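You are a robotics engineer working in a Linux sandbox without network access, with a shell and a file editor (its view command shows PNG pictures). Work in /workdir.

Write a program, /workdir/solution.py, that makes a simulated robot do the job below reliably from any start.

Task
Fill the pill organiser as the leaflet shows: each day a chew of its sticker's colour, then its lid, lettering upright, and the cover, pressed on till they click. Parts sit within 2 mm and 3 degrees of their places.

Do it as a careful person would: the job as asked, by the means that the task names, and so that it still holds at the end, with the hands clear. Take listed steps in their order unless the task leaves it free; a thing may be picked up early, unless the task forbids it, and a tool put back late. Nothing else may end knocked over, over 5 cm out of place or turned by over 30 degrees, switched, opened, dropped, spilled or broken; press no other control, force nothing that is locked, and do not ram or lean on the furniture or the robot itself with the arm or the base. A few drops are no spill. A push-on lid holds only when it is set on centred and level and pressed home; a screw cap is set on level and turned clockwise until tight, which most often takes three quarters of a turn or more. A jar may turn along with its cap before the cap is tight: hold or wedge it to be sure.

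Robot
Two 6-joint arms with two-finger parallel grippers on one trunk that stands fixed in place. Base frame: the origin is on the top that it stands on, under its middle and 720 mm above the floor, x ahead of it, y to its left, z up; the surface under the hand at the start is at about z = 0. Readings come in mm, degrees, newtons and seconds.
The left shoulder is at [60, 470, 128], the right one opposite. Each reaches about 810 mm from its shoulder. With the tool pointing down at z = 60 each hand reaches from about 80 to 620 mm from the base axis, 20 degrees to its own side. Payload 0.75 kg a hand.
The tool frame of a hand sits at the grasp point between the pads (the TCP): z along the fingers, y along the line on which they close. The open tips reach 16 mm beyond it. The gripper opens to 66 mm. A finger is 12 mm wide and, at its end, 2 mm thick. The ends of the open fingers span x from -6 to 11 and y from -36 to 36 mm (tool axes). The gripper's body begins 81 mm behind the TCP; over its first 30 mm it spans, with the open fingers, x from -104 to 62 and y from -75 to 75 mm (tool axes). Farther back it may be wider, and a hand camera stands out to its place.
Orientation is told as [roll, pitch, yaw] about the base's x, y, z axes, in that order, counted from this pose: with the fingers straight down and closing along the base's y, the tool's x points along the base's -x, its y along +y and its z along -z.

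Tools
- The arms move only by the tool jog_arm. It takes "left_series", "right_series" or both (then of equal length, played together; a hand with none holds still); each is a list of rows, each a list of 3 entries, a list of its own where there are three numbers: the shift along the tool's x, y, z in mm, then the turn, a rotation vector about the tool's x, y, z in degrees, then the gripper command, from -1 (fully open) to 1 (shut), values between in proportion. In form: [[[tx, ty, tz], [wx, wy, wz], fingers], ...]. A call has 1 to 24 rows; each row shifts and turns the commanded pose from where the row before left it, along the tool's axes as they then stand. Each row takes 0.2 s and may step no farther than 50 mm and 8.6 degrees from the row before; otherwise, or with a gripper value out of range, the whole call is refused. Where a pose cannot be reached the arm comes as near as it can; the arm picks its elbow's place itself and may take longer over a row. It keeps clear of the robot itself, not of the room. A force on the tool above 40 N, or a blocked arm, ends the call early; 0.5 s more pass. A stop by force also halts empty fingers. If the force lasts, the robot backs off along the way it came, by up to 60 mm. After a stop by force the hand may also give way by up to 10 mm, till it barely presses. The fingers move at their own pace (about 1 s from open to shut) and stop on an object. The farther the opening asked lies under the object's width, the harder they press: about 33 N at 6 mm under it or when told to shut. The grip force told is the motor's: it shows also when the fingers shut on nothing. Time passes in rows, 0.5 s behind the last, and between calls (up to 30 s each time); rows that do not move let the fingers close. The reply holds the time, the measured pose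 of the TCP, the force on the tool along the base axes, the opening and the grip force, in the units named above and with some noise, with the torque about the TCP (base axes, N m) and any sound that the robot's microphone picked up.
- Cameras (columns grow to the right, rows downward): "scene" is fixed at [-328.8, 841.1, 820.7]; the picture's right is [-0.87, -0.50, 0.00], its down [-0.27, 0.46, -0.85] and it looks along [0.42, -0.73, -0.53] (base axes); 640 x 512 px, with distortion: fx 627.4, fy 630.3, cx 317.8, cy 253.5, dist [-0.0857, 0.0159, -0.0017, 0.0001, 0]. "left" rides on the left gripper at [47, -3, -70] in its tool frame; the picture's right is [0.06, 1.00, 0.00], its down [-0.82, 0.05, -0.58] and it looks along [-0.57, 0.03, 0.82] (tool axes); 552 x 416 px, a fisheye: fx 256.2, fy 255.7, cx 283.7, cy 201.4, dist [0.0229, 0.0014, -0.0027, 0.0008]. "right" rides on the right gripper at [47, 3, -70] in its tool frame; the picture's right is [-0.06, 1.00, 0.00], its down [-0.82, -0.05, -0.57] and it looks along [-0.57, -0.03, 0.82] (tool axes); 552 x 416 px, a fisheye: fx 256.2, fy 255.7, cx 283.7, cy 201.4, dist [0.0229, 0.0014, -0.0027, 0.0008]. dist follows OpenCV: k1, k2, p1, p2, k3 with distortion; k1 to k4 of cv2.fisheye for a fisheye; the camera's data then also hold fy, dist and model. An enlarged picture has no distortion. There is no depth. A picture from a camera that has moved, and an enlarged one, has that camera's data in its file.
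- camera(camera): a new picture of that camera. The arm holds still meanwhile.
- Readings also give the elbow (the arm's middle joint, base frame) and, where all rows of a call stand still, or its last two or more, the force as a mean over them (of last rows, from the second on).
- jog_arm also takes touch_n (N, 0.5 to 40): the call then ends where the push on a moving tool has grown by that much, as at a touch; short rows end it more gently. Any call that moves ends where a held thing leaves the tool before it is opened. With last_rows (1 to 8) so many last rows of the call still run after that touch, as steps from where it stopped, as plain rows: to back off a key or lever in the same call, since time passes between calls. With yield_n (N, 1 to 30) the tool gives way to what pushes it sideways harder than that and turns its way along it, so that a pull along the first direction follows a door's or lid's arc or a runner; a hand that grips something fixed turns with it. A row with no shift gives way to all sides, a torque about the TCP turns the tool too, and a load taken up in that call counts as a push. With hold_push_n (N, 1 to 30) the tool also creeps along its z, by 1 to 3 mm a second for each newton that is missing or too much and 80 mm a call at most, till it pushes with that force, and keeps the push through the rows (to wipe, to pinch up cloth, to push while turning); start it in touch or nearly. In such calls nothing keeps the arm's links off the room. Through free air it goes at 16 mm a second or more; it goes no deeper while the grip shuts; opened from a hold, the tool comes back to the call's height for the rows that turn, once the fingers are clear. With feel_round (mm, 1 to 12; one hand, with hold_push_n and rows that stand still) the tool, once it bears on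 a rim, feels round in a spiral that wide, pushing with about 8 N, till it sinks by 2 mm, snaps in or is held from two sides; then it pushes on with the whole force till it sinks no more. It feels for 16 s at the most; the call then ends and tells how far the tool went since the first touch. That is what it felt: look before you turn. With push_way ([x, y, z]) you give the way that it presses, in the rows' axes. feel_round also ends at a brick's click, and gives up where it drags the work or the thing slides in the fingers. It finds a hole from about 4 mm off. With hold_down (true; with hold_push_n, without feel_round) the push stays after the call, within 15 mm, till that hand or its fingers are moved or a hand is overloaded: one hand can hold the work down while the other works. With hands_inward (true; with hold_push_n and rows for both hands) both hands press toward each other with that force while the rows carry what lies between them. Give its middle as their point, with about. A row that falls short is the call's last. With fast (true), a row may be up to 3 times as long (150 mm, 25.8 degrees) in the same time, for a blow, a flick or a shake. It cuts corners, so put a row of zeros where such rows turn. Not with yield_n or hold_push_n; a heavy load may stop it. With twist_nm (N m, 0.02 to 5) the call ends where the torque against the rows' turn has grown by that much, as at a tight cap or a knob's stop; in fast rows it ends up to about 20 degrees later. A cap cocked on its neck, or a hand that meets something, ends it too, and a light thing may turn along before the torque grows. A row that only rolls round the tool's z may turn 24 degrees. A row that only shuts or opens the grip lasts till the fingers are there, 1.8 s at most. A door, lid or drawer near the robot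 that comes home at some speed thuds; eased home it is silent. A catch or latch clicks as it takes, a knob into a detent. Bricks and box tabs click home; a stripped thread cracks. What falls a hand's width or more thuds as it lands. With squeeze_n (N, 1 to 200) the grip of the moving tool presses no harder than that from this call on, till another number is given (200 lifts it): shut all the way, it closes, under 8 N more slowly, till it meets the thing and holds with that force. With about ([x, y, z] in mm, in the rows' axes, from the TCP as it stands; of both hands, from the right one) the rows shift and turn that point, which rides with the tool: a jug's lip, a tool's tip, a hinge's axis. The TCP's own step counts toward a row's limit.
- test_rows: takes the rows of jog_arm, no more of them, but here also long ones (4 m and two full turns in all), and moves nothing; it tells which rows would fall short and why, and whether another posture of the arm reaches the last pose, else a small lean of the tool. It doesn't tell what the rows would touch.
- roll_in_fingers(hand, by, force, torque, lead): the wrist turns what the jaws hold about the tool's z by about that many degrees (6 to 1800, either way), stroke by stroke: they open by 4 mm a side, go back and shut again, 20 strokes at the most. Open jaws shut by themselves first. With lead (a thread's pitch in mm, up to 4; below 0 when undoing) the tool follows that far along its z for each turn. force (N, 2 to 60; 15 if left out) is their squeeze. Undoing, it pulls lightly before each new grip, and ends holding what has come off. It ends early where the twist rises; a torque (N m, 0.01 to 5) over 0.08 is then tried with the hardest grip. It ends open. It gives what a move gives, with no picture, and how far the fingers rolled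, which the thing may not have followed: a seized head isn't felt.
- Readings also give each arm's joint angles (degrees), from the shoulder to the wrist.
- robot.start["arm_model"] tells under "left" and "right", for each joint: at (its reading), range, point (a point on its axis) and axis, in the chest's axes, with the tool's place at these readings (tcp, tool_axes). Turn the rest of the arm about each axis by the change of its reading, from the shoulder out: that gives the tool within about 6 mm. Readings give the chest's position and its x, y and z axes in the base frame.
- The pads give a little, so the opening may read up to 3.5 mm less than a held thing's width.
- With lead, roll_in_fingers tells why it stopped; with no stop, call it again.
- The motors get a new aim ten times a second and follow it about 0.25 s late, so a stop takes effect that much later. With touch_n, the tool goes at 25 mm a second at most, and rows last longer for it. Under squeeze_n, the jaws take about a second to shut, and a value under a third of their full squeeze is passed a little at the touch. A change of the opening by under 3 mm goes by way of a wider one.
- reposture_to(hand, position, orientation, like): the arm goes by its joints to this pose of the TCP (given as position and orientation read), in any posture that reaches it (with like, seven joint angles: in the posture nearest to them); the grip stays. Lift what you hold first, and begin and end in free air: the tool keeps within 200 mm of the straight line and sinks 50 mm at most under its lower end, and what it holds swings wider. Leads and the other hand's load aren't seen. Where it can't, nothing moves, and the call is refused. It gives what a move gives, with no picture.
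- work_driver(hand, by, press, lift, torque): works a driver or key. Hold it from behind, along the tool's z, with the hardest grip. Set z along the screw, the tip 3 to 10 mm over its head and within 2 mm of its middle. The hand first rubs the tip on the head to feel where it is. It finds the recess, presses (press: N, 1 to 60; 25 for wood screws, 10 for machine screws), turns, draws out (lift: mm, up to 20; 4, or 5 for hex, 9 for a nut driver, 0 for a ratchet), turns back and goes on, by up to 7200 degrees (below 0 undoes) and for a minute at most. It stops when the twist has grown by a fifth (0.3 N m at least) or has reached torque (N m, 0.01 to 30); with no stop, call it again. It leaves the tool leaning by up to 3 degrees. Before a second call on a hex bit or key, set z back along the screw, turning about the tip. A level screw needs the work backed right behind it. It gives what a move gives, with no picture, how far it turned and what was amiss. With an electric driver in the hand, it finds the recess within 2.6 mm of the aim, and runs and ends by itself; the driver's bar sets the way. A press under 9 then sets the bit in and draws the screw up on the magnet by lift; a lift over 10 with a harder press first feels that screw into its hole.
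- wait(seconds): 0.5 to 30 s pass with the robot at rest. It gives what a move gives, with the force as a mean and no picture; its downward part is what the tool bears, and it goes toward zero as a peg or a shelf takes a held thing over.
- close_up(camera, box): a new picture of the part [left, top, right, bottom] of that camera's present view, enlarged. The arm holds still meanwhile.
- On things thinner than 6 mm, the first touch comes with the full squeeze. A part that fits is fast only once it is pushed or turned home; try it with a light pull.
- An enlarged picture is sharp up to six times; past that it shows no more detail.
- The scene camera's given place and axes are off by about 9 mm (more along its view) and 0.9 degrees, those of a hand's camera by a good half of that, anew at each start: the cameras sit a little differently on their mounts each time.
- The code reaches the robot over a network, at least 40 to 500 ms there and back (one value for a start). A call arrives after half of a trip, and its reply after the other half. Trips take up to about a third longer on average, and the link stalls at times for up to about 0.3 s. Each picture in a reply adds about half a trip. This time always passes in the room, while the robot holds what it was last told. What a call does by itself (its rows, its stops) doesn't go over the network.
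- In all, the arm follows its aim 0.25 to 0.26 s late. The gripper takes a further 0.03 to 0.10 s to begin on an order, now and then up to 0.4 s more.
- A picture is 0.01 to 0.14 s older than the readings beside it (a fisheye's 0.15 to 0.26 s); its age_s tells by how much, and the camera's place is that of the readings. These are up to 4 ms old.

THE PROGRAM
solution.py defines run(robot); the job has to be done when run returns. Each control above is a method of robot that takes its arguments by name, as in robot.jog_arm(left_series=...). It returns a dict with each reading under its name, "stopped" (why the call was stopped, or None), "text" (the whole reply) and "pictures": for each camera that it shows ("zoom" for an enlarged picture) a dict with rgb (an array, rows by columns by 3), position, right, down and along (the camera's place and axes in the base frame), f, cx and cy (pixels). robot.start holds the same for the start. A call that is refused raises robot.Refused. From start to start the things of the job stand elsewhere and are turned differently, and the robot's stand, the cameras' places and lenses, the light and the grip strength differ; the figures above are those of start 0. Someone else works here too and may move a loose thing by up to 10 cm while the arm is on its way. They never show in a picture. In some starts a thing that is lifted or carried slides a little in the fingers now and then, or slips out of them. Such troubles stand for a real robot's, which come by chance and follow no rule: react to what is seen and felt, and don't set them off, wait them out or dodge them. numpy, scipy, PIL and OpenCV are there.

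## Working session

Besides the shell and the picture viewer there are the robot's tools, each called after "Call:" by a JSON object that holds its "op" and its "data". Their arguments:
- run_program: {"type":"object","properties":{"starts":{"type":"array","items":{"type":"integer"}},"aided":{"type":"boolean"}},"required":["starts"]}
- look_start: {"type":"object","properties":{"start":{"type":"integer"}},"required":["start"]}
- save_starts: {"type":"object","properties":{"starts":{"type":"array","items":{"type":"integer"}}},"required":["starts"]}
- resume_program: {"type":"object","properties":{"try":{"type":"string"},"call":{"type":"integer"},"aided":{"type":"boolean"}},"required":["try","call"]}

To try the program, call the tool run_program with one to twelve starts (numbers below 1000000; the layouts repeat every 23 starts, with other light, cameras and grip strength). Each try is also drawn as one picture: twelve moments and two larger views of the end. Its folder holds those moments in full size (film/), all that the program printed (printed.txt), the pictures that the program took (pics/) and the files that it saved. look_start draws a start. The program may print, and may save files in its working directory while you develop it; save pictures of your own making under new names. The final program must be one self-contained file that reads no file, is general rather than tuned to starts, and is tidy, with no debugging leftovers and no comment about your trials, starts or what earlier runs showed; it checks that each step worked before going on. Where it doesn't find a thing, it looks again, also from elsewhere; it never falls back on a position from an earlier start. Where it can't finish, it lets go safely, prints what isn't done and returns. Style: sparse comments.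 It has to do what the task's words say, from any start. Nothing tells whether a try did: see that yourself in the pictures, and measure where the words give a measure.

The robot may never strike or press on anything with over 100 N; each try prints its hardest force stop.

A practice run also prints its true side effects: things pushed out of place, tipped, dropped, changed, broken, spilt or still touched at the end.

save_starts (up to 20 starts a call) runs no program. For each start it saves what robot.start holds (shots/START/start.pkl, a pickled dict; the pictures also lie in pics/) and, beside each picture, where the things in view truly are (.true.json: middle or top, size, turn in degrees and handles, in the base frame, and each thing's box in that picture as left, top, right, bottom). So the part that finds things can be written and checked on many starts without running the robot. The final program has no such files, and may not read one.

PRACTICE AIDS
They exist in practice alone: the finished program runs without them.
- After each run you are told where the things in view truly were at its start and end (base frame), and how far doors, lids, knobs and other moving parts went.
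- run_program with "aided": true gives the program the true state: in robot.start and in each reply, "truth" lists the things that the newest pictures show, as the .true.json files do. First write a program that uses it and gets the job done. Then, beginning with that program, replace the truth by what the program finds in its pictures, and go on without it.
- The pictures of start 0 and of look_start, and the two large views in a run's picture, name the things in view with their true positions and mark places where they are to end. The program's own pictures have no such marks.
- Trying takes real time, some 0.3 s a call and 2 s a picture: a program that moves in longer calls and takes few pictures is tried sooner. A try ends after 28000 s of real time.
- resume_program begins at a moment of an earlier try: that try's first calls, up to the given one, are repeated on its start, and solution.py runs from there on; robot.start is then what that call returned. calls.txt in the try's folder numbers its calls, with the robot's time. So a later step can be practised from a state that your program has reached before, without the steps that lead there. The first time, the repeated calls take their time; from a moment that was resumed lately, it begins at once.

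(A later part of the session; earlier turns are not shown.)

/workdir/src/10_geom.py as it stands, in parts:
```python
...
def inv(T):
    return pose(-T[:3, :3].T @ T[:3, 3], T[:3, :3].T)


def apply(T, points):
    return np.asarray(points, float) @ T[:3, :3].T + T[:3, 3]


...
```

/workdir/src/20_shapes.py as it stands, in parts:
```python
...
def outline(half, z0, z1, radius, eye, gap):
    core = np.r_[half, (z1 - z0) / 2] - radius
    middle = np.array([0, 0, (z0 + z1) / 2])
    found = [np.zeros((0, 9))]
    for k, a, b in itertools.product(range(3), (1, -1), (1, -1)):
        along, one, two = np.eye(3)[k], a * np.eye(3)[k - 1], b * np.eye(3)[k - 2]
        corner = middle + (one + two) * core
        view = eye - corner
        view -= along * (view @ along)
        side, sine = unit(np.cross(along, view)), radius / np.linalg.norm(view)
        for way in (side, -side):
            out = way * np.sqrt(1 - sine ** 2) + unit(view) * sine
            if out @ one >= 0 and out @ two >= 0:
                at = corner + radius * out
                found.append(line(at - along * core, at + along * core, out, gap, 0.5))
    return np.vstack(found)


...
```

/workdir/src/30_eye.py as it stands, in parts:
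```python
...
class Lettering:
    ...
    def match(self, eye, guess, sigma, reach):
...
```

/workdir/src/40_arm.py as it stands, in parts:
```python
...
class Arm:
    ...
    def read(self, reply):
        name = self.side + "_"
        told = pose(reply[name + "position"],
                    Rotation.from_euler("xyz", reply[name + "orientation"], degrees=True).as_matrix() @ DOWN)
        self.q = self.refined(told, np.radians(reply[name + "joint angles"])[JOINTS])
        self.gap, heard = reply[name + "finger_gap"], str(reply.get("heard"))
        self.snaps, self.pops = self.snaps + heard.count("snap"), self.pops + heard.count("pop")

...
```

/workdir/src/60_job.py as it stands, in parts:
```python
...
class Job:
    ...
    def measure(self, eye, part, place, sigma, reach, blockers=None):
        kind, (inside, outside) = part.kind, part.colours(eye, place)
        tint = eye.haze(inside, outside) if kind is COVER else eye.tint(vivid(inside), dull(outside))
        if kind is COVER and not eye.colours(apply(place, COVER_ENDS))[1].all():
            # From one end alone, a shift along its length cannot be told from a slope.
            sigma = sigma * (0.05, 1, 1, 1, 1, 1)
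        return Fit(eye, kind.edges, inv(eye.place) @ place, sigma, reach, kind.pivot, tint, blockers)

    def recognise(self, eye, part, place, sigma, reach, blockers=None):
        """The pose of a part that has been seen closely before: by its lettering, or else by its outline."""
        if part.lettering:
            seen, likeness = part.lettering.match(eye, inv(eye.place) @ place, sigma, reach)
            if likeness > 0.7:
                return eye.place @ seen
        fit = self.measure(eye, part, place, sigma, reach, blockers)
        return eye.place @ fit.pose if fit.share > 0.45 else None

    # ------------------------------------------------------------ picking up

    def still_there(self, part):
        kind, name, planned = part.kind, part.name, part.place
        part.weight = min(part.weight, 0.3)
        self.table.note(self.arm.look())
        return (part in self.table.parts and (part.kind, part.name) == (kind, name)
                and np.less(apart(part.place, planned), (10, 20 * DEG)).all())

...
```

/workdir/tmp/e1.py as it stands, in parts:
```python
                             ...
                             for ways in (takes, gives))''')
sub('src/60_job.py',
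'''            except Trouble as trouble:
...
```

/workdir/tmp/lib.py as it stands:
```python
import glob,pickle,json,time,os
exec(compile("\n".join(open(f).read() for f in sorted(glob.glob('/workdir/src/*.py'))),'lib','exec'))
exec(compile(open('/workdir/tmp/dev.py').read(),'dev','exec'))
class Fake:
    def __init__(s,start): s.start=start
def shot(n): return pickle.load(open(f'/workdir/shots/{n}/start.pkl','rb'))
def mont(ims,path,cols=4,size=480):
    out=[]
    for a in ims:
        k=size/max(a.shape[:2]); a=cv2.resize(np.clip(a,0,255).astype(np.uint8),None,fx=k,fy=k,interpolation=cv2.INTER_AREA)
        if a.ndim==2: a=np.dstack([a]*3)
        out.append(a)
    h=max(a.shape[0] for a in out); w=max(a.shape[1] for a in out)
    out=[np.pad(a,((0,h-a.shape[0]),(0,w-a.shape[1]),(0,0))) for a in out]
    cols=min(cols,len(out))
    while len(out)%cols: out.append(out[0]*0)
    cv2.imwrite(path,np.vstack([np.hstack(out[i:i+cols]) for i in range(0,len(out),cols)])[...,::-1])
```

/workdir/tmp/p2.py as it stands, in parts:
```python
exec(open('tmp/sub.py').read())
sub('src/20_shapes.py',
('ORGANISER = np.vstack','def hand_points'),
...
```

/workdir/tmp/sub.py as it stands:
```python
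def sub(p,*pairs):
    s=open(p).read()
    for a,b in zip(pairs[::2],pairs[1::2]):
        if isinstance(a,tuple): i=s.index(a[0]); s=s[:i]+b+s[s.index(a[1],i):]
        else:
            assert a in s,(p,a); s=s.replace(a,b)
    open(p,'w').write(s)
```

```bash
cd /workdir && cat src/37_stray.py src/57_plan.py; cat tmp/mk.sh; cat tmp/full.py
```

```text
# ---------------------------------------------------------------- fallen parts

WAYS = np.c_[np.cos(np.arange(24) * np.pi / 12), np.sin(np.arange(24) * np.pi / 12)]
ROUNDING = 1.6


def patches(eye, part, rgb, points, twins):
    tone = chroma(rgb) * np.exp(-1j * DEG * part.kind.hues[part.name])
    mask = (np.abs(np.angle(tone, deg=True)) < (18 if part.kind is CHEW else 13)) & (np.abs(tone) > 0.23)
    mask[mask] = ~hidden(points[mask], eye.place[:3, 3], twins)
    mask = ndimage.binary_opening(mask, iterations=2)
    return ndimage.label(ndimage.binary_dilation(mask, iterations=3))[0] * mask


def stray_spots(eye, part, twins, organiser):
    grid = plan_grid(eye.place[:2, 3], 1.3 * eye.place[2, 3], 1, 0)
    rgb, seen = eye.colours(grid)
    labels, spots = patches(eye, part, rgb * seen[..., None], grid, twins), []
    ground = bare(rgb, ground_chroma(eye)) | footprint(grid, organiser, (75, 165))
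    for number in range(1, labels.max() + 1):
        blob = labels == number
        if not 0.2 < blob.sum() / np.prod(2 * part.kind.half) < 4.5:
            continue
        if ground[ndimage.binary_dilation(blob, iterations=9) & ~blob].mean() > 0.3:
            spot = grid[blob].mean(0)
            spots.append(spot + (eye.place[:3, 3] - spot) * 12 / eye.place[2, 3])
    return sorted(spots, key=lambda spot: np.linalg.norm(spot - part.place[:3, 3]))


class Silhouette:
    """How far the part's colour reaches each way in an enlarged picture."""

    def __init__(self, eye, part, twins):
        self.eye, self.twins = eye, twins
        pixels = np.moveaxis(np.indices(eye.size[::-1])[::-1], 0, -1)
        rays = np.dstack([(pixels - eye.centre) / eye.focal, np.ones(pixels.shape[:2])])
        labels = patches(eye, part, eye.rgb, apply(eye.place, 400 * rays), twins)
        rays = rays[labels == np.bincount(labels[labels > 0], minlength=2)[1:].argmax() + 1]
        self.found = len(rays) > 500
        if self.found:
            self.aim, reach = unit(eye.place[:3, :3] @ rays.mean(0)), rays[:, :2] @ WAYS.T
            self.reach, self.beyond = reach.max(0), rays[reach.argmax(0)] + np.c_[WAYS, np.zeros(len(WAYS))] / 100
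            self.whole = np.ones(len(WAYS), bool)

    def allow_for(self, solids, middle):
        eye = self.eye
        X, origin = self.beyond * apply(inv(eye.place), middle)[2], eye.place[:3, 3]
        self.whole = eye.shows(X) & ~(hidden(X, np.zeros(3), eye.blockers) | hidden(apply(eye.place, X), origin, solids)
                                      | hidden(apply(eye.place, 2 * X), origin, self.twins))

    def misses(self, points, upper, shift, fringe):
        """The colour covers the upper face but for a fringe, and as much of the sides as is well lit."""
        X = apply(inv(self.eye.place), points)
        beyond = ((X[..., :2] / X[..., 2:]) @ WAYS.T - self.reach) * X[..., 2:] + ROUNDING + (shift @ WAYS.T)[:, None]
        whole, face = beyond.max(1), np.where(upper[..., None], beyond, -np.inf).max(1) - fringe
        return whole.clip(None, 0) + np.where(self.whole, 1, 0.15) * face.clip(0) + 0.03 * whole


def match_silhouettes(kind, views, solids, axes, middle, stiffness):
    """From each first guess, moves the part's shape into the silhouettes. Gives the best pose and its misfit."""
    plumb = np.r_[middle[:2], 0] + np.arange(max(middle[2] - 3, 1))[:, None] * (0, 0, 1)
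    support = plumb[clearance(plumb, solids) <= 0, 2].max()
    shape, middles = vertices(kind.solid, ROUNDING) - kind.middle, np.tile(middle, (len(axes), 1))
    slack = np.zeros((len(axes), 2 * len(views) + 1))
    for view in views:
        view.allow_for(solids, middle)

    def misses(axes, middles, slack):
        points = shape @ axes.transpose(0, 2, 1) + middles[:, None]
        lowest = np.sort(points[..., 2], 1)[:, :4] - ROUNDING
        return np.hstack([view.misses(points, upper, slack[:, 2 * k:2 * k + 2], 0.4 * slack[:, -1:])
                          for k, view in enumerate(views)]
                         + [0.7 * slack, 0.5 * (lowest - support), 3 * (lowest + 1.5).clip(None, 0)])

    damping = np.diag(np.r_[stiffness, np.ones(slack.shape[1])])
    for width in np.geomspace(4, 0.7, 16):
        up = axes[:, 2] * (np.abs(axes[:, 2]) == np.abs(axes[:, 2]).max(1, keepdims=True))
        upper = (up @ shape.T > 0) & (np.arange(len(shape)) < 8)
        miss = misses(axes, middles, slack)
        slope = 1e3 * np.stack([misses(axes @ turn(d[3:6]), middles + d[:3], slack + d[6:]) - miss
                                for d in 1e-3 * np.eye(len(damping))], 1)
        weighted = slope / (1 + (miss[:, None] / width) ** 2)
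        v = np.linalg.solve(weighted @ slope.transpose(0, 2, 1) + damping, -weighted @ miss[..., None])[..., 0]
        axes, middles, slack = axes @ Rotation.from_rotvec(v[:, 3:6]).as_matrix(), middles + v[:, :3], slack + v[:, 6:]
    misfit = np.log1p(misses(axes, middles, slack) ** 2).sum(1) / len(views) / len(WAYS)
    best = misfit.argmin()
    return pose(middles[best], axes[best]) @ pose(-kind.middle), misfit[best]


def printed(kind, place, eyes):
    """Above zero if the part's top, at this pose, shows print; below zero if it shows blank."""
    face, verdicts = apply(place, plan_grid((0, 0), np.round(kind.half - 2.6), 0.5, kind.top)), []
    for eye in eyes:
        rgb, seen = eye.colours(face)
        if (squareness := unit(eye.place[:3, 3] - place[:3, 3]) @ place[:3, 2]) > 0.15 and seen.mean() > 0.7:
            pale = paleness(rgb)
            marks = np.abs(pale - cv2.GaussianBlur(pale, (0, 0), 3))[seen]
            verdicts.append(squareness * np.clip(np.percentile(marks, 97) - 0.1, -0.1, 0.1))
    return sum(verdicts)


def lying_pose(part, eyes, twins, solids):
    kind, views = part.kind, [view for eye in eyes if (view := Silhouette(eye, part, twins)).found]
    if len(views) < 2:
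        return None
    across = np.array([np.eye(3) - np.outer(view.aim, view.aim) for view in views])
    middle = np.linalg.solve(across.sum(0), sum(a @ view.eye.place[:3, 3] for a, view in zip(across, views)))
    place, misfit = match_silhouettes(kind, views, solids, Rotation.random(200, 0).as_matrix(), middle, np.repeat((1, 60), 3))
    if misfit > 0.6:
        return None
    over = place @ pose(kind.middle, turn((np.pi, 0, 0))) @ pose(-kind.middle)
    return max((place, over), key=lambda place: printed(kind, place, eyes) + 0.005 * place[:3, 2] @ part.place[:3, 2])


# ---------------------------------------------------------------- planning

TILTS, STEEPEST = (0, 8, -8, 15, -15, 22, -22, 30, -30, 37, -37), (-47, 39)
# Tilt, sideways lean and play between the fingers, for taking a fallen part.
TO_TURN = [(tilt, 0, 11) for tilt in STEEPEST]
IN_THE_OPEN = TO_TURN + [(tilt, 0, play) for tilt in (0, 15, -15, 30, -30) for play in (11, 5)]
IN_A_CELL = [(tilt, lean, 3.2) for tilt in (0, 12, -12) for lean in (0, 4, -4, 8, -8, 12, -12)]


class Hold:
    """An arm, and its hand's pose in a part's frame."""

    def __init__(self, arm, tips, width, play):
        self.arm, self.width, self.opening = arm, width, min(66, width + play)
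        self.grasp = tips @ pose(axes=DOWN) @ pose(-TIP)
        self.points = apply(self.grasp, hand_points(self.opening))
        self.tilt, self.across = np.degrees(np.arcsin(-tips[2, 0].clip(-1, 1))), abs(tips[1, 1]) < 0.5


def plain_hold(arm, kind, yaw, tilt):
    """A hold for a standing part. On a lid the fingers stay above the plug, and a steep hold is off its middle."""
    across, shift, depth = yaw % 180 == 90, 0, kind.depth
    if kind is LID and abs(tilt) >= 30:
        shift = np.sign(tilt) * (abs(tilt) - 29)
    elif kind is LID and not across:
        depth -= 5 * abs(np.sin(tilt * DEG))
    tips = flat(0, 0, kind.top - depth, yaw * DEG) @ pose((shift, 0, 0), turn((0, tilt * DEG, 0)))
    return Hold(arm, tips, kind.size[0 if across else 1], 13)


def odd_holds(arm, kind, place, styles):
    up = place[2, :3]
    for k, sign in itertools.product(range(3 if kind is CHEW else 2), (1, -1)):
        y = sign * np.eye(3)[k]
        if abs(y @ up) < 0.6:
            x = unit(np.cross(y, up))
            for tilt, lean, play in styles:
                axes = np.c_[x, y, np.cross(x, y)] @ turn((0, tilt * DEG, 0)) @ turn((lean * DEG, 0, 0))
                surface = np.min(kind.size / 2 / (np.abs(axes[:, 2]) + 1e-9))
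                for back in {max(0, min(1.5, surface - 4)), max(0, surface - 3.6)}:
                    yield Hold(arm, pose(kind.middle + back * axes[:, 2], axes), kind.size[k], play)


def laid(kind, grip):
    """How a hand with this grip can lay a part on the table, and how many quarter turns that is from upright."""
    for face in np.vstack([np.eye(3)[::-1], -np.eye(3)]):
        x, y, z = grip[:3, :3] @ face
        tilt = np.degrees(np.arctan2(x, -z))
        if abs(y) < 0.5 and STEEPEST[0] - 10 < tilt < STEEPEST[1] + 10:
            place = pose(axes=turn((0, np.clip(tilt, *STEEPEST) * DEG, 0)) @ DOWN) @ grip
            points = apply(place, vertices(kind.solid))
            return pose(-np.r_[points.mean(0)[:2], points[:, 2].min()]) @ place, 1 - face[2]


def outlook(x, y, z, yaw, pitch):
    return flat(x, y, z, yaw * DEG) @ pose(axes=turn((0, pitch * DEG, 0)) @ DOWN)


def strain(arm, hand):
    """How awkward a pose is for the arm. An elbow that sticks out sideways could meet a wall."""
    q, above = arm.posture(hand), arm.posture(raised(hand, 15), 6 * DEG)
    if q is None or above is None:
        return np.inf
    elbow, roll, body = q[2] / DEG, abs(q[5]) / DEG, apply(hand, (0, 0, -70))[:2]
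    cramp = max(0, 182 - np.linalg.norm(body - arm.shoulder[:2])) / 3 + max(0, 100 - np.linalg.norm(body)) / 10
    cramp += max(0, abs(arm.chain(q)[2][2, 1]) - abs(arm.shoulder[1]) - 30) ** 2 / 100
    return max(0, 52 - elbow) ** 2 / 45 + max(0, elbow - 145) ** 2 / 30 + max(0, roll - 150) / 10 + cramp


class Planner:
    def __init__(self, arms, table):
        self.arms, self.table, self.shunned = arms, table, []
        self.holds = {kind: [plain_hold(arm, kind, yaw, tilt) for arm in arms for yaw in yaws for tilt in TILTS]
                      for kind, yaws in ((CHEW, [0]), (LID, [0, 90, 180, 270]), (COVER, [0, 180]))}

    def shun(self, arm, hand, cost):
        self.shunned.append((arm, inv(hand), cost))

    def cost(self, arm, hand):
        return strain(arm, hand) + sum(cost for other, back, cost in self.shunned
                                       if other is arm and np.abs(unstep(back @ hand) / spread(6, 4)).max() < 1)

    def takes(self, part):
        """For each hold, its cost and the best of the part's like poses."""
        found = [(hold, place, cost) for hold in self.holds[part.kind] for place in part.kind.alike(part.place)
                 if (cost := self.cost(hold.arm, place @ hold.grasp)) < np.inf]
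        risks = self.table.risk(np.array([apply(place, hold.points) for hold, place, _ in found]), part) if found else []
        ways = [(hold, (cost + risk + abs(hold.tilt) / 25, place)) for (hold, place, cost), risk in zip(found, risks)]
        return dict(sorted(ways, key=lambda way: -way[1][0]))

    def gives(self, kind, seat):
        """The same for the seat. A camera that stands out beyond the organiser's end sees little of it."""
        middle, ways = self.table.reckoning.organiser[:2, 3], []
        for hold in self.holds[kind]:
            if kind.lean[0] <= round(hold.tilt) <= kind.lean[1] and not hold.across:
                for place in kind.alike(seat)[::max(1, kind.turns // 2)]:
                    blind = np.linalg.norm(apply(place @ hold.grasp, (47, 0, -70))[:2] - middle) > 135
                    if (cost := self.cost(hold.arm, place @ hold.grasp)) < np.inf:
                        ways.append((hold, (cost + 1.5 * blind + abs(hold.tilt) / 25, place)))
        return dict(sorted(ways, key=lambda way: -way[1][0]))

    def plan(self, parts, seat):
        """The part, its hold, and its poses where it lies and where it goes: its seat or a resting place."""
        kind = parts[0].kind
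        gives, takes = self.gives(kind, seat), {part: self.takes(part) for part in parts}
        direct = [(cost + gives[hold][0] - part.place[1, 3] / 300, part, hold, place, gives[hold][1])
                  for part in parts for hold, (cost, place) in takes[part].items() if hold in gives]
        best = min(direct, key=lambda way: way[0], default=(np.inf,))
        easiest = min([(cost, k) for k, part in enumerate(parts) for cost, _ in takes[part].values()], default=None)
        if kind is not COVER and easiest and gives and best[0] > easiest[0] + min(cost for cost, _ in gives.values()) + 3.5:
            part = parts[easiest[1]]
            best = min(best, self.relay(part, takes[part], gives), key=lambda way: way[0])
        if best[0] == np.inf:
            raise Impasse(f"the {parts[0]} is out of reach")
        return best[1:]

    def rests(self, part):
        for rank, spot in enumerate(self.table.free_spots(part)):
            for yaw in np.arange(0, 360, 45) * DEG:
                yield rank / 5, flat(*spot, yaw)

    def relay(self, part, takes, gives):
        """A place to put the part down, from which it can be taken to its seat."""
        takes, gives = (sorted(ways.items(), key=lambda way: way[1][0])[:4] for ways in (takes, gives))
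        best = (np.inf,)
        for extra, rest in self.rests(part):
            there, onward = ([cost + self.cost(hold.arm, rest @ hold.grasp) for hold, (cost, _) in ways]
                             for ways in (takes, gives))
            hold, (_, place) = takes[np.argmin(there)]
            if (cost := 3 + extra + min(there) + min(onward)) < best[0]:
                best = cost, part, hold, place, rest
        return best

    def odd_takes(self, part, place, styles):
        holds = [hold for arm in self.arms for hold in odd_holds(arm, part.kind, place, styles)]
        risks = self.table.risk(np.array([apply(place, hold.points) for hold in holds]), part,
                                WALLS if styles is IN_A_CELL else ORGANISER)
        ways = []
        for hold, risk in zip(holds, risks):
            if risk < 50 and (cost := self.cost(hold.arm, place @ hold.grasp)) < np.inf:
                lie, turns = laid(part.kind, inv(hold.grasp))
                tips = hold.grasp @ pose(TIP)
                cost += np.linalg.norm(tips[:3, 3] - part.kind.middle) / 4 + 4 * (1 - (lie @ tips)[2, 2] ** 2)
                ways.append((cost + risk + 9 * turns, hold))
        return sorted(ways, key=lambda way: way[0])

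    def righting(self, part):
        x, y, z = apply(inv(self.table.reckoning.organiser) @ part.place, part.kind.middle)
        sunk = abs(x - CELL_X) < 20 and abs(y) < 124 and z < RIM
        ways = self.odd_takes(part, part.place, IN_A_CELL if sunk and part.kind is CHEW else IN_THE_OPEN)
        if not ways:
            raise Impasse(f"the {part} has fallen where the fingers cannot take it")
        return ways[0][1]

    def landings(self, part, arm, grip):
        """Poses in which to leave a held part, the best first. One that is not upright must let it be turned further."""
        lie, turns = laid(part.kind, grip)
        rests = [(extra + min(200, strain(arm, rest @ lie @ inv(grip))), rest @ lie) for extra, rest in self.rests(part)]
        risks = self.table.risk(np.array([apply(rest @ inv(grip), hand_points(arm.gap + 11)) for _, rest in rests]), part)
        rests = sorted(((cost + risk, rest) for (cost, rest), risk in zip(rests, risks)), key=lambda way: way[0])[:20]
        if turns:
            rests = [(cost + min([99] + [way[0] for way in self.odd_takes(part, rest, TO_TURN)]), rest) for cost, rest in rests]
        return [rest for _, rest in sorted(rests, key=lambda way: way[0])]

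    def overview(self, cover):
        """A pose above the cover, or nearer to the robot, from which the hand's camera sees both its ends."""
        arm, place, ways = cover.hold.arm, cover.place, []
        camera, inward = arm.mount[:3, 3], -np.sign(place[:2, 3] @ place[:2, 1])
        for yaw, pitch, x, y in itertools.product((0, 180), (0, 12, 24, 36), range(-120, 121, 30), (0, 40, 80)):
            hand = outlook(x, inward * y, 200, yaw, pitch) @ pose(-camera)
            ends, spun = apply(inv(hand), COVER_ENDS), hand[:3, 1] @ cover.hold.grasp[:3, 1] < 0
            if arm.lens.shows(apply(inv(arm.mount), ends), 15).all() and not hidden(ends, camera, finger_solids(66)).any():
                ways.append((self.cost(arm, place @ hand) + np.hypot(x, y) / 15 + 3 * spun, place @ hand))
        return min(ways, key=lambda way: way[0])[1]

    def viewpoints(self, at):
        offers = []
        for arm in self.arms:
            chosen = []
            for side in (20, 140, 260):
                slant = pose(at, turn((0, 0, side * DEG)) @ turn((0, 22 * DEG, 0)))
                hands = [slant @ outlook(0, 0, 0, roll, 15) @ pose(-TIP - (0, 0, 80)) for roll in range(0, 360, 30)]
                costs = self.table.risk(np.array([apply(hand, hand_points(66)) for hand in hands]), None)
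                costs += [strain(arm, hand) + 10 * (1 + hand[2, 2]) for hand in hands]
                chosen.append((min(costs.min(), 50), hands[costs.argmin()]))
            offers.append((sum(cost for cost, _ in chosen), arm, [hand for cost, hand in chosen if cost < 50]))
        return min(offers, key=lambda offer: offer[0])[1:]


#!/bin/bash
# usage: mk.sh experiment.py  -> solution.py
cd /workdir; for f in src/*.py; do cat $f; done > solution.py; cat tmp/dev.py "$@" >> solution.py; python3 -m py_compile solution.py
MAXREC=12; MAXT=8
```

```bash
cd /workdir && cat tmp/rp3.py && cat tmp/sub.py && sed -n 1,200p tmp/trace.py && ls runs | tail -15
```

```text
# replays a run with the present sources, prints chosen trace lines
exec(open('/workdir/tmp/lib.py').read())
exec(open('/workdir/tmp/trace.py').read())
import sys,re
flush=lambda:EYES.clear()
class Done(BaseException): pass
class Replay:
    Refused=KeyError
    def __init__(s,log,n): s.L=log[:n]; s.start=log[0][2]; s.log=[log[0]]
    def __getattr__(s,n):
        def f(**k):
            if len(s.log)>=len(s.L) or s.L[len(s.log)][0]!=n: raise Done
            s.log.append(s.L[len(s.log)]); r=s.log[-1][2]; return {**r,'pictures':{c:{**p,'rgb':cv2.imdecode(p['rgb'],1)} for c,p in r['pictures'].items()}}
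        return f
R=Replay(pickle.load(open(f'runs/{sys.argv[1]}/log.pkl','rb')),10000)
m0=resource.getrusage(0).ru_maxrss//1024
try: _run(R)
except (Done,KeyboardInterrupt): pass
_print(sys.argv[1],len(R.log),len(R.L),'MB',m0,resource.getrusage(0).ru_maxrss//1024,'views',len(JOB[0].table.views))
for i,l in enumerate(TR):
    if re.search(sys.argv[2],l): _print(TR[i-1][:50],l[:150])
def sub(p,*pairs):
    s=open(p).read()
    for a,b in zip(pairs[::2],pairs[1::2]):
        if isinstance(a,tuple): i=s.index(a[0]); s=s[:i]+b+s[s.index(a[1],i):]
        else:
            assert a in s,(p,a); s=s.replace(a,b)
    open(p,'w').write(s)
# development wrapper: writes trace.txt and overlays, prints little
import resource
_run=run; TR=[]; EYES=[]; JOB=[]; STOP_AFTER=None; DIAG=True
def tr(*a): TR.append(f'[{len(JOB[0].robot.log)-1 if JOB else 0}] '+' '.join(str(x) for x in a))
_print=print
def print(*a): tr('PRINT',*a); _print(f'[{len(JOB[0].robot.log)-1}]',*[str(x)[:150] for x in a])
_Fi=Fit.__init__
def _fi(s,eye,shape,guess,*a,**k):
    _Fi(s,eye,shape,guess,*a,**k); s.guess=guess; eye.__dict__.setdefault('fits',{})[getattr(shape,'__name__','')]=s
Fit.__init__=_fi
_look=Arm.look
def _lk(s,*a):
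    if JOB[0].table: flush()
    e=_look(s,*a); e.n=len(s.robot.log)-1; EYES.append(e); return e
def flush():
    for e in EYES: cv2.imwrite(f'o{e.n:04d}.jpg',draw(e,getattr(e,'fits',{}).values(),str(e.n))[...,::-1])
    EYES.clear(); open('trace.txt','w').write('\n'.join(TR)+'\n')
Arm.look=_lk
def wrapm(cls,name,after):
    f=getattr(cls,name)
    def g(s,*a,**k):
        r=f(s,*a,**k); after(s,r,*a,**k); return r
    setattr(cls,name,g)
def truths(job,key):
    for n,k,r in job.robot.log[::-1]:
        if r.get('truth') and n in('camera','close_up'): return [t for t in r['truth'] if key in t['name']]
    return []
def ftxt(f): return 'none' if f is None else f'{f.share:.2f} {f.count} {vec(pose(-f.pivot)@inv(f.guess)@f.pose@pose(f.pivot))}'
wrapm(Job,'measure',lambda s,r,eye,part,*a,**k:tr('  measure',part,ftxt(r)))
wrapm(Lettering,'match',lambda s,r,eye,guess,*a:tr('  letter',f'{r[1]:.2f}',vec(pose((0,0,-s.top))@inv(guess)@r[0]@pose((0,0,s.top)))))
wrapm(Job,'sight_organiser',lambda s,r,eye,*a,**k:tr('  org',r is not None,ftxt(eye.fits['organiser_edges'])))
wrapm(Job,'sight',lambda s,r,seat,*a,**k:tr('  on seat',vec(inv(r@seat)@s.arm.hand@s.held.grip)))
wrapm(Arm,'settle',lambda s,r,*a,**k:tr('  settle',round(r,2)))
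wrapm(Planner,'plan',lambda s,r,*a:tr('PLAN',r[0],r[1].arm.side,(r[1].across,round(r[1].tilt)),vec(r[2])[[0,1,5]],'->',vec(r[3])[[0,1,2,5]]))
wrapm(Arm,'can_travel',lambda s,r,*a:r or tr('  REFUSED',s.side,s.robot.log[-1][2]['text'][:120].replace('\n',' ')))
wrapm(Job,'still_there',lambda s,r,part:r or tr('  MOVED',part,part in s.table.parts,vec(part.place)[[0,1,5]]))
wrapm(Job,'grip',lambda s,r,part:tr('  grip',part,s.arm.gap,vec(part.hold.grasp@part.grip)))
wrapm(Job,'survey',lambda s,r:tr('SURVEY',vec(s.organiser),s.table.colours,[(str(p),*[int(v) for v in p.place[:2,3]],round(float(p.weight),2)) for p in s.table.parts]))
RES=[]
wrapm(Arm,'find_fingers',lambda s,r,e:tr('  FINGERS',s.side,round(s.fingers_seen,2),vec(inv(s.told_mount)@s.mount)))
_fg=Arm.fingers
def _fing(s,*a,**k):
    h=s.hand; r=_fg(s,*a,**k); tr('  fingers',round(s.opening,1),'gap',s.gap,'moved',vec(pose(-TIP)@inv(h)@s.hand@pose(TIP)),'elbow',int(s.q[2]/DEG)); return r
Arm.fingers=_fing
_rec=Job.recover; NREC=[0]; MAXREC=5
def _recover(s):
    NREC[0]+=1
    if NREC[0]>MAXREC: raise KeyboardInterrupt('too many troubles')
    _rec(s)
Job.recover=_recover
_tour=Job.tour; NT=[0]; MAXT=4
def _tr(s,*a):
    NT[0]+=1; tr('TOUR',NT[0])
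    if NT[0]>MAXT: raise KeyboardInterrupt('too many tours')
    return _tour(s,*a)
Job.tour=_tr
def _insp(s,r,part,seat):
    day=round(3-seat[1,3]/PITCH); up=s.tip_height(r[0])>40
    o=truths(s,'pill org'); t=''; r=r[1]
    if o:
        O=flat(*o[0]['centre'][:2],0,(o[0]['yaw']+90)*DEG); c=apply(O@seat,(0,0,0))
        ts=sorted(truths(s,part.kind.name),key=lambda t:np.hypot(*(t['centre'][:2]-c[:2])))
        if ts: t=f"truth {(np.array(ts[0]['centre'])-[*c[:2],0])@(O@seat)[:3,:3]} yaw {wrap(ts[0]['yaw']-o[0]['yaw'],90):.0f} tilt {ts[0].get('tilt')}"
    tr('SEEN' if up else '  seen',part,day,None if r is None else vec(r),t); RES.append(f"{part.kind.name[0] if up else 'i'}{day}:"+('?' if r is None else f"{np.hypot(*r[:2,3]):.1f}/{abs(heading(r))/DEG:.1f}"))
wrapm(Job,'inspect',_insp)
def _att(s,r,part,seat):
    day=round(3-seat[1,3]/PITCH); tr('DONE',part.kind.name,day)
wrapm(Job,'seated',_att)
wrapm(Job,'examine',lambda s,r,part,spot:tr('EXAMINE',part,spot,None if r is None else vec(r),[(t['name'],t['centre'],t.get('tilt')) for t in truths(s,part.kind.name) if np.linalg.norm(t['centre']-spot)<40]))
wrapm(Job,'close_in',lambda s,r,part:tr('  close_in',vec(part.place)))
wrapm(Job,'put_down',lambda s,r,place:tr('PUT DOWN',vec(place)))
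wrapm(Job,'reach_in',lambda s,r,*a:tr('REACHED IN',round(s.tip_height(r[0]),1)))
wrapm(Planner,'righting',lambda s,r,part:tr('RIGHTING',r.arm.side,r.width,r.opening,vec(part.place@r.grasp@pose(TIP,DOWN)),'turns',laid(part.kind,inv(r.grasp))[1]))
_ms=match_silhouettes
def match_silhouettes(kind,views,*a):
    r=_ms(kind,views,*a); tr('  silhouettes',len(views),round(r[1],2)); return r
_tf=to_floor
def to_floor(part,found,seat,cam):
    r=_tf(part,found,seat,cam); tr('  to_floor',round((inv(seat)@found)[2,3],1),round(part.lettering.scale,3)); return r
_ji=Job.__init__
def _jinit(s,r): _ji(s,r); JOB.append(s); SETUP(s)
Job.__init__=_jinit
def SETUP(job): pass
_work=Job.work
def work(s):
    try: _work(s)
    except Impasse: raise
    except Exception: _print(traceback.format_exc()[-600:]); raise
Job.work=work
def run(robot):
    R=Rec(robot)
    def hook(n,k,r):
        if r.get('stopped') or r.get('heard'): tr('  EVENT',r.get('heard'),str(r.get('stopped'))[:130])
    R.hook=hook; t0=time.time()
    try: _run(R)
    except BaseException: _print(traceback.format_exc()[-400:])
    finally:
        _print(' '.join(r for r in RES if r[0] in 'ci' or '?' in r),'left',len(JOB[0].steps),'calls',len(R.log),'clock',[r['clock'] for _,_,r in R.log if 'clock' in r][-1],'real',int(time.time()-t0),'MB',resource.getrusage(0).ru_maxrss//1024)
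        flush()
        R.save()
wrapm(Planner,'overview',lambda s,r,p:tr('OVERVIEW',vec(inv(p.place)@r@pose(p.hold.arm.mount[:3,3],DOWN)),round(strain(p.hold.arm,r),1)))
wrapm(Job,'cover_there',lambda s,r,part:tr('COVER THERE',r,vec(part.place)))
wrapm(Job,'snap_on',lambda s,r,place,*a:tr('  SNAP',r,s.held,vec(inv(place)@s.arm.hand@s.held.grip)))
wrapm(Job,'push_home',lambda s,r,part:tr('PUSHED',part,s.clicks,s.clicks_due))
_ce=cover_ends
def cover_ends(eye,place):
    r=_ce(eye,place); tr('  ends',[int(v) for v in r]); return r
043_start67
043_start68
043_start69
043_start70
044_start0
045_start71
045_start72
045_start73
045_start74
045_start75
045_start76
045_start77
045_start78
045_start79
045_start84
```

```bash
cd /workdir && diff -r src old/src045 && echo same; for s in 71 75 84; do echo == $s; grep -n -B7 -A1 "has shifted" runs/045_start$s/trace.txt | cut -c1-170; done
```

```text
same
== 71
305-[298] REACHED IN 16.7
306-[299]   fingers 0.0 gap 13.7 moved [-2.6  0.8  0.7  0.2 -0.1  0.4] elbow 102
307-[299]   grip green chew 13.7 [-4.   0.   3.4  0.  -0.9  0. ]
308-[307]   settle 1.18
309-[308]   settle 0.42
310-[309]   letter 0.44 [ 1.1 -2.1  0.7  0.2  0.2  0.4]
311-[309]   measure green chew 0.12 9 [ 0.  -0.1  0.   0.  -0.   0. ]
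312:[309] PRINT Trying again: the green chew has shifted in the fingers
313-[313]   settle 0.37
== 75
118-[182]   measure pink chew 0.67 56 [-0.4 -0.1 -0.3 -0.   0.1 -0.1]
119-[182]   org True 0.72 383 [-0.2 -0.   0.1 -0.  -0.7  0. ]
120-[182]   on seat [-1.7 -2.   0.9  1.3  0.7 -0.2]
121-[183]   settle 0.69
122-[184]   settle 0.87
123-[185]   letter 0.65 [ 0.2  0.4  0.2  0.1 -0.3  0.7]
124-[185]   measure pink chew 0.42 42 [ 0.1 -0.3 -0.1 -0.2 -0.1  0.1]
125:[185] PRINT Trying again: the pink chew has shifted in the fingers
126-[188]   settle 1.63
== 84
229-[233]   org True 0.68 310 [-0.2 -0.1 -0.   0.2 -0.6 -0. ]
230-[233]   on seat [ 0.3 -0.9  1.5 -0.2 -1.2  0.2]
231-[233]   to_floor 1.5 1.068
232-[240]   settle 0.57
233-[241]   settle 3.58
234-[242]   letter 0.58 [ 0.2  0.3 -0.5 -0.3  0.8  0.2]
235-[242]   measure pink chew 0.38 25 [ 0.2  0.1  0.1  0.2 -0.  -0.3]
236:[242] PRINT Trying again: the pink chew has shifted in the fingers
237-[245]   settle 1.83
--
375-[426]   fingers 0.0 gap 17.7 moved [ 0.5 -0.4 -0.2  0.2  0.1 -0. ] elbow 102
376-[426]   grip pink chew 17.7 [ 0.9  0.  -0.8  0.   0.6  0. ]
377-[429]   letter 0.80 [ 0.3  0.2  0.3 -0.4 -0.3  0.2]
378-[429]   org True 0.74 298 [ 0.1 -0.1  0.3  0.3 -0.4 -0.2]
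379-[429]   on seat [ 0.6  0.5 31.5 -0.3  0.1  0.6]
380-[431]   letter 0.61 [-0.1 -0.   0.1 -0.  -0.3  0.3]
381-[431]   measure pink chew 0.43 42 [-0.1  0.7 -0.2  0.1 -0.  -0.1]
382:[431] PRINT Trying again: the pink chew has shifted in the fingers
383-[434]   settle 0.94
```

```bash
cd /workdir && python3 - <<'E'
exec(open('tmp/sub.py').read())
sub('src/20_shapes.py',"radius / np.linalg.norm(view)","radius / max(radius, np.linalg.norm(view))")
sub('src/60_job.py',('        if part.lettering:\n            seen, likeness','    # ------------------------------------------------------------ picking up'),
'''        seen, likeness = part.lettering.match(eye, inv(eye.place) @ place, sigma, reach) if part.lettering else (None, 0)
        if likeness > 0.7:
            return eye.place @ seen
        fit = self.measure(eye, part, place, sigma, reach, blockers)
        both_agree = likeness > 0.5 and fit.share > 0.3 and np.linalg.norm(apply(seen - fit.pose, fit.pivot)) < 1.2
        return eye.place @ fit.pose if fit.share > 0.45 or both_agree else None

''')
E
sed -n '/def recognise/,/picking up/p' src/60_job.py; tmp/mk.sh tmp/trace.py tmp/full.py
for s in 75 84; do python3 tmp/rp3.py 045_start$s 'shifted|PRINT' | cut -c1-200; done
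```

```text
    def recognise(self, eye, part, place, sigma, reach, blockers=None):
        """The pose of a part that has been seen closely before: by its lettering, or else by its outline."""
        seen, likeness = part.lettering.match(eye, inv(eye.place) @ place, sigma, reach) if part.lettering else (None, 0)
        if likeness > 0.7:
            return eye.place @ seen
        fit = self.measure(eye, part, place, sigma, reach, blockers)
        both_agree = likeness > 0.5 and fit.share > 0.3 and np.linalg.norm(apply(seen - fit.pose, fit.pivot)) < 1.2
        return eye.place @ fit.pose if fit.share > 0.45 or both_agree else None

    # ------------------------------------------------------------ picking up
045_start75 186 692 MB 134 441 views 29
045_start84 243 776 MB 147 548 views 16
```

```bash
cd /workdir && cp -r src old/src046 && cat src/*.py > solution.py && python3 -m py_compile solution.py && wc solution.py && python3 -m pyflakes solution.py 2>&1 | head; grep -n "#" solution.py | grep -v -- "-----" | cut -c1-150; awk 'length>128' solution.py | wc -l; df -h /workdir | tail -1; du -sh runs
```

```text
  2089  12348 100973 solution.py
python3.13: No module named pyflakes
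101:# An edge point is a row of: place (3), tangent (3), outward normal (3), sign of the outward step
102:# in brightness, weight, channel. A solid is six planes (outward normal, distance).
214:# The same with its cells hollow.
425:            # The tint tells which edge it is, but the step in plain colour tells better where it lies.
453:        # Light and blur differ between pictures, so any mix of these counts as the same print.
837:# What is learnt of an arm: joint offsets, sag of four joints, errors of the camera's mount and of the foot.
1251:# Tilt, sideways lean and play between the fingers, for taking a fallen part.
1439:# Where a hand looks from: x, y, z, yaw, pitch.
1445:# Heights of the fingertips.
1474:        # The part in the fingers, and the one that has been touched and is not yet known to be well placed.
1579:            # From one end alone, a shift along its length cannot be told from a slope.
1665:        # The fingers centre the part and square it up.
1850:        # A click that comes with a pop may be another lid's, so then the height decides.
0
/dev/vda        252G   12G   70G  15% /
9.3G	runs
```

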